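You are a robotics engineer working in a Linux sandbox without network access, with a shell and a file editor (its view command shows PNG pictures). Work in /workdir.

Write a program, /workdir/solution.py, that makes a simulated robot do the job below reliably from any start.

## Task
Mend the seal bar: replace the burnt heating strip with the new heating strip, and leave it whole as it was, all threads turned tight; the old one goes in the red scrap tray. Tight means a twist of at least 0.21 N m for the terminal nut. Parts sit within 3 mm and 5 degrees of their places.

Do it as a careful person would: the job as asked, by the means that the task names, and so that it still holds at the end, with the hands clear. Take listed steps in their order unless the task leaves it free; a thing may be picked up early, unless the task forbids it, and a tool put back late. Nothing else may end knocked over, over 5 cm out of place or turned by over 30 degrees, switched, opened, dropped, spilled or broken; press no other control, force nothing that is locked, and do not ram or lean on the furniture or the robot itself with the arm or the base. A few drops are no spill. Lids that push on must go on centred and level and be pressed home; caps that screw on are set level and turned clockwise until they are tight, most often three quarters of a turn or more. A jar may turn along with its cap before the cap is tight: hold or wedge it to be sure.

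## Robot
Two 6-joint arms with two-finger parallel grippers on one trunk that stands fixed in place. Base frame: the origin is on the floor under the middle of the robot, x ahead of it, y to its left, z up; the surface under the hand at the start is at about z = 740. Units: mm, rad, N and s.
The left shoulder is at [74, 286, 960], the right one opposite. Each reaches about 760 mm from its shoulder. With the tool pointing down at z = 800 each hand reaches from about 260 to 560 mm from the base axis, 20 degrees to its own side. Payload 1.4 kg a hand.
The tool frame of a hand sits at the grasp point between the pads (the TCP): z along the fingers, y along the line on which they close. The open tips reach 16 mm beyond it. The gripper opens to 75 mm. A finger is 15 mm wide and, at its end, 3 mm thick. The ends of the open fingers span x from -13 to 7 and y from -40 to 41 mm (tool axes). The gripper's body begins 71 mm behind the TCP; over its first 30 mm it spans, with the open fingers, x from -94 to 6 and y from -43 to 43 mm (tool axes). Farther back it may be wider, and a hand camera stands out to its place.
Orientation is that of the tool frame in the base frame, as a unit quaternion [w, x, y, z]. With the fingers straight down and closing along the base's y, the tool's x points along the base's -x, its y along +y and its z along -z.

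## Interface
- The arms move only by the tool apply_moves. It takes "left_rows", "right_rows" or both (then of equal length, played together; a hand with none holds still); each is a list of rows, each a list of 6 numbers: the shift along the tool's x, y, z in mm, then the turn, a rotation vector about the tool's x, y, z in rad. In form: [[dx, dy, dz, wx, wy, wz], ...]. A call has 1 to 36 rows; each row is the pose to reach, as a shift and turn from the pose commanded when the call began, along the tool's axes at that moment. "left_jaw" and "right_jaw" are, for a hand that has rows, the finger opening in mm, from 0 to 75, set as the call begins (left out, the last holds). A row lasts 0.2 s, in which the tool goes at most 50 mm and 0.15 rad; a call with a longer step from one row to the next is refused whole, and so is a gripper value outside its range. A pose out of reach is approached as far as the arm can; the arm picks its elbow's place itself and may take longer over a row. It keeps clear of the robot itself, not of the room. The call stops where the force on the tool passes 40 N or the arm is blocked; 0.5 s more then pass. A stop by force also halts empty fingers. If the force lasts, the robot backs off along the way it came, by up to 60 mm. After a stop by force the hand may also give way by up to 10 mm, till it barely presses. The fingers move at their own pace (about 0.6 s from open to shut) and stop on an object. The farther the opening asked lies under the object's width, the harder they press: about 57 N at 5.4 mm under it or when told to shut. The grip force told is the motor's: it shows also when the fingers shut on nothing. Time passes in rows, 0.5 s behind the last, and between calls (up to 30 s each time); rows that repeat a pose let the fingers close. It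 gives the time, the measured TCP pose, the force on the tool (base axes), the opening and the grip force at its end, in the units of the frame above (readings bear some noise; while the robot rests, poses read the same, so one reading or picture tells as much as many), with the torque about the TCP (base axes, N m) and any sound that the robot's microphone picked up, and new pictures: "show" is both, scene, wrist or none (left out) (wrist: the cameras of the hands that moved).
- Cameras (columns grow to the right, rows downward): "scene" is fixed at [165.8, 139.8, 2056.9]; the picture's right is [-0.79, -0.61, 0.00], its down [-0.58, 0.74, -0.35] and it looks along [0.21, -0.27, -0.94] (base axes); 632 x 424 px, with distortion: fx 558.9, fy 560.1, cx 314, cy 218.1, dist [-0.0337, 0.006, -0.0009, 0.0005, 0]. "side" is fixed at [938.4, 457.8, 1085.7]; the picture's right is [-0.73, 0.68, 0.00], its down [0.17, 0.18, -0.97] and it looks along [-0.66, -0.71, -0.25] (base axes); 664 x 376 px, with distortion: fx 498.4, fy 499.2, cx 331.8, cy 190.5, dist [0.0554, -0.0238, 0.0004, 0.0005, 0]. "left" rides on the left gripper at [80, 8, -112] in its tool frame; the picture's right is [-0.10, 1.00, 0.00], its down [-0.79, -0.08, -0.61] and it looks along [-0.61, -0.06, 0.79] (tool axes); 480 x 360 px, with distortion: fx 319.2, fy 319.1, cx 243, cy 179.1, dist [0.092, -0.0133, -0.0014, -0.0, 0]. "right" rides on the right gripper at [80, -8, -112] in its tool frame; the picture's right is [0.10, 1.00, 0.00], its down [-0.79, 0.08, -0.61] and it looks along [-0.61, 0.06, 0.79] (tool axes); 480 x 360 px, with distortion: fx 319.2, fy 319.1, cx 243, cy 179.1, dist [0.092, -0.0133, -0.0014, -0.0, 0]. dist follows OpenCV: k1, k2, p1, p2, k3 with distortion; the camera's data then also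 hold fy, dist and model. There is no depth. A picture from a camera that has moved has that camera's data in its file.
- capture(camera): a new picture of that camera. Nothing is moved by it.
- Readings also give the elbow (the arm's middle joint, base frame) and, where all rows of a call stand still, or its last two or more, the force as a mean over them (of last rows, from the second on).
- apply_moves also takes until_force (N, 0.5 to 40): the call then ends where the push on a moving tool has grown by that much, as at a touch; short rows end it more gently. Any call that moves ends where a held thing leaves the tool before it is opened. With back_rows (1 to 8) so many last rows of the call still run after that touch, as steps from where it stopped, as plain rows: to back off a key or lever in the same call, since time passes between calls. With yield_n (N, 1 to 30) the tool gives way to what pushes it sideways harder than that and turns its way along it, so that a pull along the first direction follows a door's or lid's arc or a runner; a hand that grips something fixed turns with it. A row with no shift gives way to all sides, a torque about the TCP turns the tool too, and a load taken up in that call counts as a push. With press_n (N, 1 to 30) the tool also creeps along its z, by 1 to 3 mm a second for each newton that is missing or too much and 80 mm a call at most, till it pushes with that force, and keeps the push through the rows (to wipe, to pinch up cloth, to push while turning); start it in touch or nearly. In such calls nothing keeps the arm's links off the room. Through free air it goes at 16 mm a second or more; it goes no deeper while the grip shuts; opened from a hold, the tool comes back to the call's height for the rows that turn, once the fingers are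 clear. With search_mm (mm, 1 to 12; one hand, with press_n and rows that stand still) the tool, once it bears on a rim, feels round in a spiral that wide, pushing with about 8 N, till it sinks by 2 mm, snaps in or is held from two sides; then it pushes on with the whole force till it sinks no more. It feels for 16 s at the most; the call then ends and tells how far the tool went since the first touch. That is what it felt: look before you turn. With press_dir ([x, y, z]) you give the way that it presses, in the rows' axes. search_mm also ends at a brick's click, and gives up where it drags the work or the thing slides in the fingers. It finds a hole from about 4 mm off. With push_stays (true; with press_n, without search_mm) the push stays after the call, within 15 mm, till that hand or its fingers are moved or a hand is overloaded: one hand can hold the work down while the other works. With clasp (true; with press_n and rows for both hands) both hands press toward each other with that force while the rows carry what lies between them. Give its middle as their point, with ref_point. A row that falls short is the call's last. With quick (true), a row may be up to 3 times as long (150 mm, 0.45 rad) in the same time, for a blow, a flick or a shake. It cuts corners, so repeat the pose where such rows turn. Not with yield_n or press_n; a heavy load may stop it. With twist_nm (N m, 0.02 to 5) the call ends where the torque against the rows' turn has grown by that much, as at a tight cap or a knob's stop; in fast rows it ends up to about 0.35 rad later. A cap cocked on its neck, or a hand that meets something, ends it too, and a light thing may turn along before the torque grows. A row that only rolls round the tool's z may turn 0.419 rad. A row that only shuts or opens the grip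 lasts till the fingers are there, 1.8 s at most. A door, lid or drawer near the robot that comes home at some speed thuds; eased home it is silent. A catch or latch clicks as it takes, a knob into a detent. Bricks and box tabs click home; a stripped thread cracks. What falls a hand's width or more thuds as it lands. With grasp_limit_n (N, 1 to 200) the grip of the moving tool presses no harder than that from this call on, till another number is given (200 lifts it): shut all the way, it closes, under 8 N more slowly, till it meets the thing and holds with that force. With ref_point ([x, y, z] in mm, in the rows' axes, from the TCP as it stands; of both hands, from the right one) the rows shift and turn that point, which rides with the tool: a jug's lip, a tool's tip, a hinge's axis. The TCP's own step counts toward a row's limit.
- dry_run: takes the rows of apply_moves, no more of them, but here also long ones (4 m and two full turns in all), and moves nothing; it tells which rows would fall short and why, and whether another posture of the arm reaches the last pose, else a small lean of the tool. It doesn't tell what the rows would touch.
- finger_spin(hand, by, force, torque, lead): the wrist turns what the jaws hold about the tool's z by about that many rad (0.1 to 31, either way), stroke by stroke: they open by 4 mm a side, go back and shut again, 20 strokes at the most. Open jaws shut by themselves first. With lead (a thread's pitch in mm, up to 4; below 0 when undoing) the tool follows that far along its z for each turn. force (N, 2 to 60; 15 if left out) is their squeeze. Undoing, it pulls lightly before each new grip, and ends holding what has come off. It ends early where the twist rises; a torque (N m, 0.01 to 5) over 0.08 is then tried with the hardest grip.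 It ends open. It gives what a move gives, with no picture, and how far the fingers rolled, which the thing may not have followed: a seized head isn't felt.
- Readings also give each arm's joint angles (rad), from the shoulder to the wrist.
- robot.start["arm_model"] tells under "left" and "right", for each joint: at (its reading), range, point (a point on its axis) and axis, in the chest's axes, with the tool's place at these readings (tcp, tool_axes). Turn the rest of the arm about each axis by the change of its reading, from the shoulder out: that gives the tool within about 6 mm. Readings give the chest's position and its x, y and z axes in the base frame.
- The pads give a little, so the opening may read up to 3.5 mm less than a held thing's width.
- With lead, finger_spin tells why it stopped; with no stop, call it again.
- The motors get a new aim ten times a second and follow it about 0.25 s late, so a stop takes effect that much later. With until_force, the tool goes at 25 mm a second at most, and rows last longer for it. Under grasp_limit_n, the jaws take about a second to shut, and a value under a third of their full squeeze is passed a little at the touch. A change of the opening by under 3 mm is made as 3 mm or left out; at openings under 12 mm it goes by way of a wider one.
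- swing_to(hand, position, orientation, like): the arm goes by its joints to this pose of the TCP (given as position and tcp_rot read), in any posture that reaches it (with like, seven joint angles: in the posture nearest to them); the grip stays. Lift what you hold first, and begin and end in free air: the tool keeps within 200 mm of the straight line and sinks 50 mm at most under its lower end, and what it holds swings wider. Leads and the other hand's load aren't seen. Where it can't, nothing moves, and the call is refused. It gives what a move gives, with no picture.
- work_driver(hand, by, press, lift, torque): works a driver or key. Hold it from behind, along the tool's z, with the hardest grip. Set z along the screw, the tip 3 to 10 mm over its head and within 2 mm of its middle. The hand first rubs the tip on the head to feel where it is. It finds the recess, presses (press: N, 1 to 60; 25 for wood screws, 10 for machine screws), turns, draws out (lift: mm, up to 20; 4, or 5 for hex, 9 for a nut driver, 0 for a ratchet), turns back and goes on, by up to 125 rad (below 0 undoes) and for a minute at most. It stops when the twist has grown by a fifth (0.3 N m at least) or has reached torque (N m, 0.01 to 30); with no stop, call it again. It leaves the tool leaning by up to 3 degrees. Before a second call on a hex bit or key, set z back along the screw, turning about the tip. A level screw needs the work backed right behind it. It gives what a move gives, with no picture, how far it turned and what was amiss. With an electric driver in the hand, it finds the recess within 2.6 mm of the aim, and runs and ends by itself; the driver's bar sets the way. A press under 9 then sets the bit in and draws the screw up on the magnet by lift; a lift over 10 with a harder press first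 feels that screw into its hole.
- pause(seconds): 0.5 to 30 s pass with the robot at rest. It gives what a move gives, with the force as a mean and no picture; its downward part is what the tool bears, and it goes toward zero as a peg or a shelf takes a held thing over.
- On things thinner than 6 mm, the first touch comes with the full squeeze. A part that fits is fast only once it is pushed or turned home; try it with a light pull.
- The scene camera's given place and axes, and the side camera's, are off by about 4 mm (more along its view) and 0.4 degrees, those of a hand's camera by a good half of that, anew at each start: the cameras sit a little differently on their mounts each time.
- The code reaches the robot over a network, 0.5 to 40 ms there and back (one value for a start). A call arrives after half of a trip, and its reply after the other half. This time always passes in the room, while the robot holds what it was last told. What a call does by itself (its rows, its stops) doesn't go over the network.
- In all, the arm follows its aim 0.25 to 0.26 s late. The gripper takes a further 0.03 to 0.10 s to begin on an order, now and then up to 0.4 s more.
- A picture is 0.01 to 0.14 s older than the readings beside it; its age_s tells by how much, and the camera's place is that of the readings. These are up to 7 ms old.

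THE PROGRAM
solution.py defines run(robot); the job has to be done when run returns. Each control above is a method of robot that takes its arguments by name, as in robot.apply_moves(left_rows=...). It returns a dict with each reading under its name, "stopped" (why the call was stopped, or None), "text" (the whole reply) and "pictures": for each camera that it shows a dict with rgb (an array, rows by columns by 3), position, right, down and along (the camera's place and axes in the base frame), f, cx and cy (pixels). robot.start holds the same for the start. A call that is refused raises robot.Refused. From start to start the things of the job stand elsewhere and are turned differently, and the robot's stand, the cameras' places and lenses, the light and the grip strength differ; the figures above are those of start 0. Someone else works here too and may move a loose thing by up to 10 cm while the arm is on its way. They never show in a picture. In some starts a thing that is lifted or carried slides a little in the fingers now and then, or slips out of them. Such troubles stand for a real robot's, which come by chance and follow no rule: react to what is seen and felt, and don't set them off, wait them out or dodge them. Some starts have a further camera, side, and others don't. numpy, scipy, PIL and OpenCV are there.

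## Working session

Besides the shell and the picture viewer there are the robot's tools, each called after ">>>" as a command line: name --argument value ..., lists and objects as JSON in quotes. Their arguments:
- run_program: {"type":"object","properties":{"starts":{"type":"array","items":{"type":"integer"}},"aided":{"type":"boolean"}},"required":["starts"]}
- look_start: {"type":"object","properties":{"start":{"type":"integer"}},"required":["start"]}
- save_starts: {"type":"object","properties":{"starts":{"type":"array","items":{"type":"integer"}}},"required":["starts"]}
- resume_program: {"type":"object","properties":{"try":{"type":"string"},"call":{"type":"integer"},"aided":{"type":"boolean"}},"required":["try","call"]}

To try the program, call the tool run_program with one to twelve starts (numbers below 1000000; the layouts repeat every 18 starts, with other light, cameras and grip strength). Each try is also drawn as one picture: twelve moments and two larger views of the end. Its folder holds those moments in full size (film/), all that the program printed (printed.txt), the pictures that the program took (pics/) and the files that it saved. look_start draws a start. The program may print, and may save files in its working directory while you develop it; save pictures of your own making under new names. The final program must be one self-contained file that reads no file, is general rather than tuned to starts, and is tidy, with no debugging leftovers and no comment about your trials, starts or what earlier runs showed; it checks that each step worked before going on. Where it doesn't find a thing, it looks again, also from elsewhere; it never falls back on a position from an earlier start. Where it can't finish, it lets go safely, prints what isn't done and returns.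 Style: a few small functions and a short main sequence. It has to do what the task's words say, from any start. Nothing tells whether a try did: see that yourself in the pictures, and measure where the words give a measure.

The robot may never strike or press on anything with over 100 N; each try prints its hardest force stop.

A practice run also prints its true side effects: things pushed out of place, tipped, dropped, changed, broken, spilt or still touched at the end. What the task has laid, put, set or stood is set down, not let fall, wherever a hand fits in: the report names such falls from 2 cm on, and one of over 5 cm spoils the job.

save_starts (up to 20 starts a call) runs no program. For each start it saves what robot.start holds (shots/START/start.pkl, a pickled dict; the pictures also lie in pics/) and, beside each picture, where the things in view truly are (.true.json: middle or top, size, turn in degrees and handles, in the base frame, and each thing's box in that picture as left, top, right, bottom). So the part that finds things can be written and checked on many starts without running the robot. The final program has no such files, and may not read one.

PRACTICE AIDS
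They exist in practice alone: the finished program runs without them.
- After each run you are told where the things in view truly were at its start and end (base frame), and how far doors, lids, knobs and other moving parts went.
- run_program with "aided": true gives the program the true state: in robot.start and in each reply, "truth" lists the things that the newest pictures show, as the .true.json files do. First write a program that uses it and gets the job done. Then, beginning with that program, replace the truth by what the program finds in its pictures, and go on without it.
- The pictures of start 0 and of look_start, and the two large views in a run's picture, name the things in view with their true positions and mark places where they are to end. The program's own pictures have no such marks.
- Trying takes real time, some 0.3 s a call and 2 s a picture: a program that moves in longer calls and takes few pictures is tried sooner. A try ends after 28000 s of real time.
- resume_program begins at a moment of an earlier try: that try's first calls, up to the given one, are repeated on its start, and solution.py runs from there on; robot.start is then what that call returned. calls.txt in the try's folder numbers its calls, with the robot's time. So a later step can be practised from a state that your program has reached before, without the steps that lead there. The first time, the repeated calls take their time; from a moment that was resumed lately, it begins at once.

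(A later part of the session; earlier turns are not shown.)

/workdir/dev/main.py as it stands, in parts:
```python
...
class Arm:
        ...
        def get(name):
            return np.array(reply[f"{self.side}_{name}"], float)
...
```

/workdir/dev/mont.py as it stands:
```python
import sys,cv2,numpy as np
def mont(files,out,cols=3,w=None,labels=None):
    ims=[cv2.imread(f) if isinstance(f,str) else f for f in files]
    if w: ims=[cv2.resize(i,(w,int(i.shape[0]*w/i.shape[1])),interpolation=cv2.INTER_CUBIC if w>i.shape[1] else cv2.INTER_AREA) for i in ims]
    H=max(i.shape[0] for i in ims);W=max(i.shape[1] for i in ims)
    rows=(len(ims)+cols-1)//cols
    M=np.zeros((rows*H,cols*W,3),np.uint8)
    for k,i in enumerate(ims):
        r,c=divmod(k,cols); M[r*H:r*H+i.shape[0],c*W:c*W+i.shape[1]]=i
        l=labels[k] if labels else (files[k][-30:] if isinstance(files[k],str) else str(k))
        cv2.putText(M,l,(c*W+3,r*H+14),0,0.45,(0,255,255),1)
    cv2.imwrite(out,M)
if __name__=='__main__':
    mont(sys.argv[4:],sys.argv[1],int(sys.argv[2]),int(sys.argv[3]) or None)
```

```bash
cd /workdir && cut -c1-230 runs/026_start4/dbg.txt | head -150
```

```text
STEP 13 put a nut back n=275 t=594
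  plan 0.2s right lean 22 grip [-4.4  0.  20.6] to [490.4 -19.5 794. ] 45
  look 278  | jig 0.78 arm(-0.3 0.7 0.9|0.1 -0.1 0.2) | seal bar 0.79 0.5 0.0 0.0 0.0° | terminal  0.60 0.1 -0.8 0.0 0.0°
  MISHAP 280 the terminal nut is not seen at its place look<approach<take<transfer<refit
  look 280  | jig 0.62 arm(-1.0 0.2 0.0|-0.0 0.1 0.1) | seal bar 0.64 0.4 0.1 0.0 0.0°
    move 281 r  F [-3.6 -2.8  0. ] M 0.03 jaw 45.1
  search terminal nut 0.77 [505.1  94.6 740. ] 53.8
  search terminal nut 0.77 [505.1  94.6 740. ] 62.6
  relocated terminal nut [505.1  94.6 740. ] 63
  plan 0.1s left lean 22 grip [-4.4  0.  20.6] to [491.3 -19.4 794. ] -45
  fingers 0.88 (4.5 -1.2 -3.7|0.0 0.0 0.0)
  look 288  | jig 0.82 arm(3.3 18.5 -8.9|2.5 3.1 -1.1) | seal bar 0.81 0.4 -0.5 0.0 0.0°
  look 290  | jig 0.66 arm(6.9 -3.4 5.1|-1.1 -0.9 0.2) | seal bar 0.69 0.0 -0.3 0.0 0.1° | terminal  0.74 -1.2 2.0 0.0 -0.0°
  look 292  | jig 0.67 arm(0.9 -0.8 0.6|-0.1 -0.0 0.1) | seal bar 0.81 0.2 -0.1 0.0 0.0° | terminal  0.69 -0.8 0.4 0.0 0.0°
    move 293 l (-1.0 0.6 -1.6|0.1 0.3 0.1) F [0.2 0.4 1.5] M -0.03 jaw 45.0
    move 294 l  F [-1.4  0.1  2.1] M 0.00 jaw 26.4
    move 295 l (-1.3 0.8 -2.5|0.3 0.5 0.1) F [ 1.  -1.  -2.5] M 0.00 jaw 26.4
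  look 296  | jig 0.73 arm(0.5 0.8 0.0|0.0 -0.0 0.1) | seal bar 0.85 0.4 -0.5 0.0 0.1° | load 0.64 0.77 (-0.4 0.0 0.3|-0.0 0.2 0.0)
  look 298  | jig 0.76 arm(6.0 -0.4 3.7|-0.3 -0.9 0.0) | seal bar 0.77 0.0 -0.1 0.0 0.0° | load 0.54 0.71 (-2.8 -0.1 4.0|0.1 0.8 -0.0) at [161.6  -6.5  93.8]
  look 300  | jig 0.71 arm(-0.6 1.3 -2.3|0.2 0.3 -0.1) | seal bar 0.70 0.1 -0.2 0.0 0.0° | load 0.72 0.72 (0.2 -0.1 -0.1|0.1 -0.0 -0.0) at [157.9   4.8  65.2]
    at [0.4 0.8 6. ] 
    move 302 l (-0.5 -0.3 1.9|-0.0 -0.0 0.1) F [-1.5  2.4  1.3] M -0.04 jaw 26.4
  look 303  | jig 0.71 arm(1.5 0.5 0.7|-0.2 -0.1 -0.0) | seal bar 0.77 0.1 -0.5 0.0 0.1° | load 0.71 0.72 (0.3 -0.1 -0.1|0.1 -0.1 -0.0) at [159.3  -1.1  58.7]
    at [1.1 1.3 4.7] 
  look 306  | jig 0.68 arm(0.0 0.5 -0.2|-0.0 0.1 0.1) | seal bar 0.74 0.1 -0.5 0.0 0.0° | terminal  0.76 0.4 1.1 0.0 -0.0°
  truth [('new heati', [369.0, -136.0, 778.0], -135.0, 0), ('non-stick', [369.0, -135.0, 775.0], -135.0, 0), ('end clamp', [475.0, -29.0, 787.0], -136.0, 0), ('end clamp', [262.0, -243.0, 787.0], 45.0, 0), ('terminal ', [480.0, -2
STEP 14 tighten it n=306 t=0
  look 310  | jig 0.64 arm(0.3 2.2 0.6|0.1 -0.1 0.7) | seal bar 0.67 -0.6 -0.4 0.0 -0.1° | terminal  0.79 0.2 -0.0 0.3 0.0°
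  look 312  | jig 0.63 arm(1.1 -1.1 0.7|-0.1 -0.2 0.1) | seal bar 0.80 -0.1 0.3 0.0 -0.1° | terminal  0.79 -0.1 -0.1 -0.5 0.0°
  look 314  | jig 0.55 arm(2.7 -3.3 -1.0|-0.6 -0.3 -0.5) | seal bar 0.61 -0.5 0.5 0.0 -0.1° | terminal  0.77 0.1 -0.4 -0.2 -0.0°
  look 316  | jig 0.59 arm(0.6 -0.1 -1.1|0.0 0.0 -0.1) | seal bar 0.60 -0.3 0.0 -0.0 0.0° | terminal  0.66 -0.2 0.2 0.4 0.0°
    move 317 r (-0.9 -0.1 -0.5|-0.1 0.2 -0.0) F [-1.2 -0.9  1.6] M -0.04 jaw 45.1
  face right lean 22 19
    move 318 r (-0.8 0.2 2.9|0.3 -0.1 0.3) F [-5.4 -4.7  1.3] M 0.05 jaw 26.2
    move 319 r (0.4 -1.3 -1.1|0.0 0.0 -0.1) F [-7.3 -2.4  0.3] M -0.04 jaw 40.4
    move 320 r (-1.6 0.7 3.2|0.3 0.2 0.6) F [-1.4 -0.9 -0.1] M 0.08 jaw 26.8
    move 321 r (0.7 0.3 -0.4|0.0 0.0 -0.1) F [-4.6 -3.7  0.3] M -0.04 jaw 39.9
    move 322 r (-0.3 -0.0 3.3|0.1 -0.3 0.6) F [-3.4 -3.6  0.9] M 0.07 jaw 26.4
    move 323 r (-0.1 -1.0 -0.4|-0.1 -0.0 0.2) F [-7.  -3.5 -0.5] M -0.02 jaw 40.4
    move 324 r (-0.9 0.6 3.6|0.1 0.1 0.8) F [-1.5 -1.9  1.6] M 0.06 jaw 26.8
    move 325 r (0.6 -1.5 -0.5|-0.1 -0.0 0.2) F [-7.5 -3.5  1. ] M -0.02 jaw 39.8
    move 326 r (-1.3 0.9 2.0|0.3 0.2 0.0) F [-6.3 -6.4  0.1] M 0.08 jaw 26.7
    move 327 r (-0.0 -1.5 -0.7|-0.0 0.1 -0.2) F [-7.3 -4.2  0.2] M -0.03 jaw 39.8
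    move 328 r (-0.9 0.7 1.1|0.1 0.0 0.5) F [-7.1 -5.4  1.3] M 0.10 jaw 26.6
    move 329 r (0.3 -1.2 -0.7|-0.3 -0.1 -0.3) F [-5.8 -3.2 -0.3] M -0.04 jaw 39.4
    move 330 r (-1.1 0.7 1.7|0.2 0.1 0.7) F [-6.6 -5.1  0. ] M 0.13 jaw 26.8
    move 331 r (1.3 -0.9 -0.6|0.0 -0.1 0.0) F [3.8 2.6 0.4] M -0.06 jaw 39.9
    move 332 r (-1.1 1.3 1.3|0.3 0.4 0.6) F [-3.6 -3.1  0.8] M 0.07 jaw 26.4
    move 333 r (0.4 -0.1 -0.3|0.1 -0.2 0.1) F [-6.8 -3.7  0. ] M -0.07 jaw 40.4
    move 334 r (-1.2 1.2 2.2|0.1 0.2 0.4) F [2.5 2.2 2.9] M 0.10 jaw 26.8
    move 335 r (0.1 -1.2 -0.7|0.1 0.0 0.0) F [-5.6 -2.5 -0.2] M -0.07 jaw 39.8
    move 336 r (-0.9 1.0 1.7|0.2 0.3 -0.0) F [-2.3 -1.8  0.1] M 0.03 jaw 26.6
    move 337 r (0.5 -1.1 -0.0|-0.2 -0.2 0.1) F [-7.  -3.8 -1.1] M -0.04 jaw 39.6
    move 338 r (-1.0 0.8 2.7|0.2 0.0 0.8) F [0.5 0.7 1.4] M 0.04 jaw 26.6
    move 339 r (0.7 -0.7 -0.2|0.1 0.0 0.0) F [2.7 3.  0.6] M -0.05 jaw 39.6
    move 340 r (-0.9 0.8 1.8|0.1 0.0 0.4) F [-4.2 -3.3  0.6] M 0.06 jaw 26.8
    move 341 r (0.1 -0.7 -0.5|-0.2 0.1 -0.1) F [-3.  -1.9  0.4] M -0.02 jaw 39.8
    move 342 r (-0.9 1.1 1.6|0.1 0.3 0.2) F [-8.6 -6.7 -0.3] M 0.07 jaw 26.4
    move 343 r (1.1 -0.9 -0.3|0.1 -0.0 0.2) F [-7.  -2.7  0.7] M -0.02 jaw 40.4
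    move 344 r (-1.2 1.4 1.7|0.1 0.2 0.3) F [-6.7 -6.5  0.3] M 0.06 jaw 26.8
    move 345 r (-0.4 -1.3 -0.2|-0.1 -0.0 0.1) F [-5.2 -2.4 -0.5] M -0.05 jaw 39.9
    move 346 r (-1.4 1.5 2.1|0.2 0.2 0.3) F [-5.8 -4.1 -0.9] M 0.03 jaw 26.6
    move 347 r (-0.4 -1.1 -0.4|0.1 0.2 0.1) F [-5.9 -2.  -0.4] M -0.04 jaw 39.4
  !! 348 stopped in row 16 (right hand): the torque grew by the amount asked; the commanded pose is now the measured one [('stopped in row 16 (right hand)', 'the torque grew by the amount asked; the commanded pose is now the measu
    move 348 r (-1.8 -2.9 1.6|-0.2 0.3 34.2) F [1.2 2.6 1.6] M -0.03 jaw 26.6
  look 354  | jig 0.49 arm(-2.2 0.6 0.1|-0.0 0.4 0.5) | seal bar 0.44 | terminal  0.78 0.1 0.8 0.5 0.0°
  truth [('non-stick', [368.0, -136.0, 775.0], -135.0, 0), ('end clamp', [477.0, -29.0, 787.0], -119.0, 0), ('end clamp', [262.0, -242.0, 787.0], 45.0, 0), ('terminal ', [480.0, -23.0, 802.0], 131.0, 0), ('terminal ', [287.0, -342
STEP 15 put a nut back n=354 t=0
  plan 0.1s right lean 0 grip [-1.2  0.  21.2] to [ 270.  -247.5  794. ] 16
  look 357  | jig 0.48 arm(-0.2 1.0 -0.2|0.3 0.0 -0.2) | seal bar 0.35 | terminal  0.75 -0.4 -0.0 0.0 0.0°
  look 359  | jig 0.56 arm(-0.1 1.1 -0.1|0.3 -0.0 -0.0) | seal bar 0.22 | terminal  0.78 0.2 0.1 0.0 0.0°
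    move 360 r (-0.5 0.1 -1.1|-0.2 0.1 -0.1) F [ 0.4 -0.7  0.8] M 0.01 jaw 43.6
    move 361 r  F [-0.4  0.6  1. ] M 0.03 jaw 26.8
    move 362 r (0.8 -1.3 -1.4|-0.2 0.0 -0.1) F [-0.6  0.5 -3. ] M 0.00 jaw 26.8
  look 363  | jig 0.48 arm(0.2 0.6 -0.0|0.2 -0.1 -0.0) | seal bar 0.37 | load 0.50 0.60 (0.5 0.1 0.3|0.0 -0.0 0.0)
  look 365  | jig 0.53 arm(1.4 0.4 0.1|0.1 -0.3 -0.0) | seal bar 0.26 | load 0.47 0.51 (0.5 0.0 0.3|-0.0 -0.1 0.0) at [-158.     1.1   95.2]
  look 367  | jig 0.51 arm(-0.2 0.2 -0.1|0.1 0.0 -0.1) | seal bar 0.21 | load 0.61 0.59 (0.4 0.1 0.3|-0.0 -0.0 -0.0) at [-158.5    1.1   71.4]
    at [1.3 0.2 9.5] 
    at [1.3 0.4 9.4] 
    at [ 2.2 -2.8  9.4] 
    at [1.9 1.6 9.6] 
    at [-0.2 -1.1  9.5] 
    at [ 4.1 -0.8  9.6] 
    at [1.5 1.9 9.4] 
    at [ 1.  -3.2  9.5] 
    at [4.1 1.  9.4] 
    at [-1.7  0.8  9.3] 
    at [ 2.7 -3.7  9.2] 
    at [2.7 3.1 9.3] 
    at [-1.2 -2.3  9. ] 
    at [ 4.7 -0.3  9.2] 
    at [-1.6  3.4  4.1] 
    move 383 r (-0.5 0.3 2.2|0.1 0.0 0.1) F [-1.1  0.9  4.1] M 0.03 jaw 26.8
  look 384  | jig 0.65 arm(0.2 0.5 -0.1|0.1 -0.1 -0.0) | seal bar 0.29 | load 0.71 0.71 (0.1 0.1 0.1|-0.0 0.0 -0.0) at [-156.9    3.4   58.2]
    at [-0.8  3.5  4.2] 
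  look 387  | jig 0.49 arm(0.1 -0.1 -0.0|-0.0 -0.0 -0.1) | seal bar 0.24 | terminal  0.69 -1.4 2.9 -2.3 -0.0°
  truth [('non-stick', [368.0, -136.0, 775.0], -135.0, 0), ('end clamp', [477.0, -30.0, 787.0], -119.0, 0), ('end clamp', [262.0, -242.0, 787.0], 45.0, 0), ('terminal ', [480.0, -24.0, 802.0], 131.0, 0), ('terminal ', [256.0, -247
STEP 16 tighten it n=387 t=0
  look 389  | jig 0.66 arm(2.8 0.4 2.1|0.2 -0.7 0.4) | seal bar 0.80 0.3 -0.2 0.0 -0.1° | terminal  0.78 0.5 -1.3 3.8 -0.0°
  look 391  | jig 0.54 arm(-0.1 0.2 0.0|0.1 0.0 -0.1) | seal bar 0.20 | terminal  0.66 -1.1 1.4 -3.4 -0.0°
  look 393  | jig 0.61 arm(0.5 -0.9 0.3|-0.3 -0.2 -0.4) | seal bar 0.46 | terminal  0.77 -0.7 0.2 1.6 -0.0°
  look 395  | jig 0.59 arm(-0.4 -0.0 0.2|-0.1 0.0 0.2) | seal bar 0.37 | terminal  0.79 -0.3 -0.1 0.8 -0.0°
    move 396 r (0.2 -0.3 0.3|0.1 0.3 -0.4) F [0.2 1.  1.5] M -0.03 jaw 43.9
  face right lean 0 19
    move 397 r (1.3 -1.1 2.4|-0.0 -0.4 0.5) F [ 1.8 -0.6  2.7] M 0.10 jaw 26.6
    move 398 r (-0.5 0.8 -0.2|0.3 -0.2 0.3) F [ 1.9  0.5 -0.3] M -0.05 jaw 39.6
    move 399 r (1.3 -1.3 2.3|-0.1 -0.6 0.2) F [ 1.6 -0.2  3.1] M 0.03 jaw 26.8
    move 400 r (-0.2 1.0 0.1|0.2 -0.1 0.1) F [ 2.2  0.7 -0.4] M -0.03 jaw 39.8
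    move 401 r (1.7 -1.5 2.3|-0.3 -0.4 0.5) F [-0.8 -1.9  3.8] M 0.05 jaw 26.2
    move 402 r (-0.4 0.4 0.5|0.1 -0.1 0.3) F [ 1.8 -0.4 -0.9] M 0.00 jaw 40.2
    move 403 r (1.4 -1.4 2.7|-0.0 -0.4 0.4) F [1.3 0.8 1.2] M 0.00 jaw 26.8
    move 404 r (-0.8 0.1 -0.4|0.1 -0.1 0.3) F [ 0.5 -0.9  0.2] M -0.03 jaw 39.9
    move 405 r (2.1 -2.0 0.7|-0.2 -0.5 0.7) F [ 2.6 -0.7  1.6] M 0.08 jaw 26.4
    move 406 r (-0.2 0.8 -0.1|0.3 -0.2 0.7) F [ 2.2  0.4 -1. ] M -0.04 jaw 40.4
    move 407 r (1.9 -1.2 0.7|-0.3 -0.4 0.7) F [ 1.7 -0.6  0.2] M 0.09 jaw 26.7
    move 408 r (-0.7 1.0 0.2|0.3 0.1 0.1) F [ 1.2  0.1 -0.3] M -0.02 jaw 39.8
    move 409 r (2.6 -2.8 0.7|-0.6 -0.7 0.5) F [ 1.4 -1.5  3. ] M 0.07 jaw 26.7
    move 410 r (-0.8 0.9 0.2|0.3 0.0 0.5) F [-0.5 -0.9 -0.8] M -0.07 jaw 39.8
    move 411 r (1.8 -1.7 1.2|-0.2 -0.4 0.5) F [ 0.2 -1.   2.5] M 0.06 jaw 26.2
    move 412 r (0.2 0.9 0.2|0.2 0.0 0.6) F [2.2 1.9 0. ] M -0.05 jaw 40.4
    move 413 r (2.0 -2.1 1.0|-0.2 -0.4 0.6) F [1.9 0.4 2.1] M 0.04 jaw 26.8
    move 414 r (-1.5 0.5 0.3|0.3 0.0 0.6) F [-1.8 -1.4  1.3] M -0.01 jaw 39.9
    move 415 r (1.8 -2.4 1.1|-0.3 -0.4 0.4) F [0.6 1.6 1.9] M 0.04 jaw 26.2
    move 416 r (-0.7 0.8 0.5|0.2 -0.1 0.3) F [ 2.2  1.1 -0.4] M 0.01 jaw 40.4
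    move 417 r (2.3 -2.7 1.8|-0.3 -0.6 0.6) F [1.6 0.6 1.4] M 0.07 jaw 26.7
    move 418 r (-0.6 1.3 -0.2|0.3 -0.1 0.2) F [ 3.2  0.7 -1.2] M -0.07 jaw 39.8
    move 419 r (2.5 -3.0 1.0|-0.4 -0.7 0.4) F [1.5 0.1 2.2] M 0.03 jaw 26.7
    move 420 r (0.2 -0.1 0.5|-0.1 -0.2 0.4) F [ 3.9  0.4 -0.9] M -0.05 jaw 39.8
    move 421 r (2.0 -1.8 1.4|-0.3 -0.4 0.8) F [ 0.3 -0.1  3. ] M 0.05 jaw 26.2
    move 422 r (0.2 0.2 0.2|-0.2 0.0 0.1) F [1.9 0.2 0.4] M -0.06 jaw 40.4
    move 423 r (1.8 -1.9 1.4|-0.2 -0.3 1.0) F [ 0.4 -1.1  2. ] M 0.00 jaw 26.8
    move 424 r (0.3 1.5 0.5|0.3 0.0 0.3) F [ 1.2  0.4 -0.5] M -0.06 jaw 39.9
    move 425 r (2.5 -2.7 1.1|-0.2 -0.5 0.4) F [ 2.7 -1.7 -0.5] M 0.06 jaw 26.2
    move 426 r (-0.7 1.3 0.4|0.5 -0.2 0.3) F [ 2.  -0.3 -0.3] M -0.05 jaw 40.2
  !! 427 stopped in row 16 (right hand): the torque grew by the amount asked; the commanded pose is now the measured one [('stopped in row 16 (right hand)', 'the torque grew by the amount asked; the commanded pose is now the measu
    move 427 r (1.2 -1.6 0.7|-0.1 -0.4 38.5) F [-0.4 -0.4  0. ] M -0.01 jaw 26.8
  look 434  | jig 0.51 arm(-1.4 0.6 1.0|0.4 0.3 -0.6) | seal bar 0.78 -0.2 0.4 0.0 -0.8° | terminal  0.75 1.1 -1.6 2.6 0.0°
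  MISHAP 434 the nut has not come tight tighten<persist
    move 435 r  F [-0.2  0.4 -1.2] M 0.00 jaw 43.8
  look 437  | jig 0.69 arm(-0.8 1.6 1.1|0.6 0.2 -0.3) | seal bar 0.78 -0.1 0.0 0.0 -0.1° | terminal  0.75 0.8 -0.2 0.2 0.0°
  look 439  | jig 0.77 arm(0.2 -0.4 0.5|-0.0 0.0 -0.0) | seal bar 0.74 -0.6 0.7 0.0 0.2° | terminal  0.76 0.5 -1.2 -2.7 0.0°
  look 441  | jig 0.74 arm(0.4 -0.2 -0.6|0.0 0.1 -0.2) | seal bar 0.67 -0.5 0.4 -0.0 0.0° | terminal  0.75 0.5 -0.1 -0.6 -0.0°
  look 443  | jig 0.71 arm(0.3 -0.1 -0.3|0.0 0.1 0.0) | seal bar 0.54 -0.3 0.3 0.0 0.0° | terminal  0.80 0.1 -0.2 0.1 -0.0°
    move 444 r (0.0 0.2 0.4|-0.0 -0.1 0.1) F [-1.5 -0.8  1.6] M 0.03 jaw 43.8
  face right lean 0 19
  !! 445 stopped in row 3 (right hand): the torque grew by the amount asked; the commanded pose is now the measured one [('stopped in row 3 (right hand)', 'the torque grew by the amount asked; the commanded pose is now the measure
    move 445 r (0.7 -1.4 1.7|-0.1 -0.0 135.1) F [1.3 1.3 1.3] M -0.08 jaw 26.4
  look 451  | jig 0.77 arm(-0.2 0.3 0.3|0.0 0.0 0.2) | seal bar 0.56 0.4 -0.3 0.0 -0.0° | terminal  0.77 -0.1 0.0 0.1 0.0°
  truth [('non-stick', [368.0, -136.0, 775.0], -135.0, 0), ('end clamp', [477.0, -30.0, 787.0], -119.0, 0), ('end clamp', [262.0, -243.0, 787.0], 44.0, 0), ('terminal ', [480.0, -24.0, 802.0], 131.0, 0), ('terminal ', [256.0, -247
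DONE
```

```bash
cd /workdir/runs/026_start4 && python ../../dev/mont.py /workdir/view/a.png 3 800 ov_316.jpg ov_354.jpg ov_367.jpg ov_387.jpg ov_434.jpg ov_451.jpg; cd ../../dev; python - <<'X'
from dbg import *
L=pickle.load(open('/workdir/runs/026_start4/log.pkl','rb'))
for l in L:
    r=l['r']
    if 308<=l['n']<=354 or 426<=l['n']<=451:
        t=[(t['name'][:9],t['centre'],t['yaw']) for t in r.get('truth',[]) if 'clamp' in t['name'] and 'end' in t['name']] if r.get('pictures') else ''
        if 'right_moment' in r and (t or 346<l['n']<355 or l['n']>425): print(l['n'],l['call'],'M',r['right_moment'],'F',r['right_ft_force'],r['right_opening'],r['right_joint angles'][-1],t)
        elif t: print(l['n'],t)
X
```

```text
310 [('end clamp', [475.0, -29.0, 787.0], -136.0), ('end clamp', [262.0, -243.0, 787.0], 45.0)]
312 [('end clamp', [475.0, -29.0, 787.0], -136.0), ('end clamp', [262.0, -243.0, 787.0], 45.0)]
314 [('end clamp', [475.0, -29.0, 787.0], -136.0), ('end clamp', [262.0, -243.0, 787.0], 45.0)]
316 [('end clamp', [475.0, -29.0, 787.0], -136.0), ('end clamp', [262.0, -243.0, 787.0], 45.0)]
347 apply_moves M [-0.02, -0.06, -0.04] F [-5.9, -2.0, -0.4] 39.4 -1.279 
348 apply_moves M [0.04, -0.03, -0.03] F [1.2, 2.6, 1.6] 26.6 0.553 
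349 apply_moves M [0.05, 0.18, 0.29] F [-2.3, -3.5, 0.5] 26.6 0.578 
350 apply_moves M [0.07, 0.13, 0.4] F [0.6, -0.7, 2.2] 26.6 0.634 
351 apply_moves M [0.17, 0.02, 0.44] F [-3.4, -5.7, -0.2] 26.6 0.693 
352 apply_moves M [0.22, -0.05, 0.07] F [-1.9, -2.3, 1.2] 26.6 0.691 
353 apply_moves M [0.04, -0.02, 0.04] F [0.0, 0.1, -1.7] 43.6 0.691 
354 [('end clamp', [477.0, -29.0, 787.0], -119.0), ('end clamp', [262.0, -242.0, 787.0], 45.0)]
426 apply_moves M [-0.05, 0.03, -0.05] F [2.0, -0.3, -0.3] 40.2 -1.068 
427 apply_moves M [-0.2, 0.09, -0.01] F [-0.4, -0.4, 0.0] 26.8 0.391 
428 apply_moves M [0.15, -0.08, 0.2] F [0.6, 0.3, -0.2] 26.8 0.414 
429 apply_moves M [-0.16, 0.12, 0.3] F [2.6, 2.0, 0.0] 26.8 0.459 
430 apply_moves M [0.18, -0.19, 0.35] F [1.9, 0.1, 0.4] 26.8 0.503 
431 apply_moves M [0.14, -0.1, 0.52] F [-0.3, -1.0, -0.4] 26.8 0.553 
432 apply_moves M [-0.25, 0.17, 0.14] F [3.5, 1.1, -0.1] 26.8 0.552 
433 apply_moves M [0.02, -0.05, 0.0] F [-0.2, 0.4, -1.5] 43.8 0.55 
434 [('end clamp', [477.0, -30.0, 787.0], -119.0), ('end clamp', [261.0, -242.0, 787.0], 44.0)]
435 apply_moves M [0.02, -0.01, 0.0] F [-0.2, 0.4, -1.2] 43.8 0.55 
436 apply_moves M [0.0, -0.03, 0.04] F [2.1, 0.1, -0.9] 43.8 0.977 
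437 [('end clamp', [477.0, -30.0, 787.0], -119.0), ('end clamp', [261.0, -242.0, 787.0], 44.0)]
438 apply_moves M [-0.07, 0.02, -0.03] F [-2.7, -0.7, 0.9] 43.8 -0.052 
439 [('end clamp', [477.0, -30.0, 787.0], -119.0), ('end clamp', [261.0, -242.0, 787.0], 44.0)]
440 apply_moves M [0.0, 0.05, -0.03] F [2.0, 0.5, 0.6] 43.8 -1.082 
441 [('end clamp', [477.0, -30.0, 787.0], -119.0), ('end clamp', [261.0, -242.0, 787.0], 44.0)]
442 apply_moves M [0.04, 0.05, 0.02] F [1.5, -0.2, 0.6] 43.8 -1.079 
443 [('end clamp', [477.0, -30.0, 787.0], -119.0), ('end clamp', [261.0, -242.0, 787.0], 44.0)]
444 apply_moves M [-0.01, 0.0, 0.03] F [-1.5, -0.8, 1.6] 43.8 -1.077 
445 apply_moves M [0.07, -0.18, -0.08] F [1.3, 1.3, 1.3] 26.4 -1.033 
446 apply_moves M [0.05, -0.15, 0.19] F [-2.3, -1.0, 0.2] 26.2 -1.016 
447 apply_moves M [-0.01, -0.03, 0.26] F [-1.8, -1.0, -0.2] 26.2 -0.977 
448 apply_moves M [0.06, 0.12, 0.47] F [-1.1, -1.7, 1.3] 26.2 -0.93 
449 apply_moves M [-0.1, -0.09, -0.05] F [-0.7, 0.5, 0.7] 26.2 -0.934 
450 apply_moves M [0.01, -0.04, -0.03] F [-1.1, 1.6, -1.3] 44.2 -0.942 
451 [('end clamp', [477.0, -30.0, 787.0], -119.0), ('end clamp', [262.0, -243.0, 787.0], 44.0)]
```

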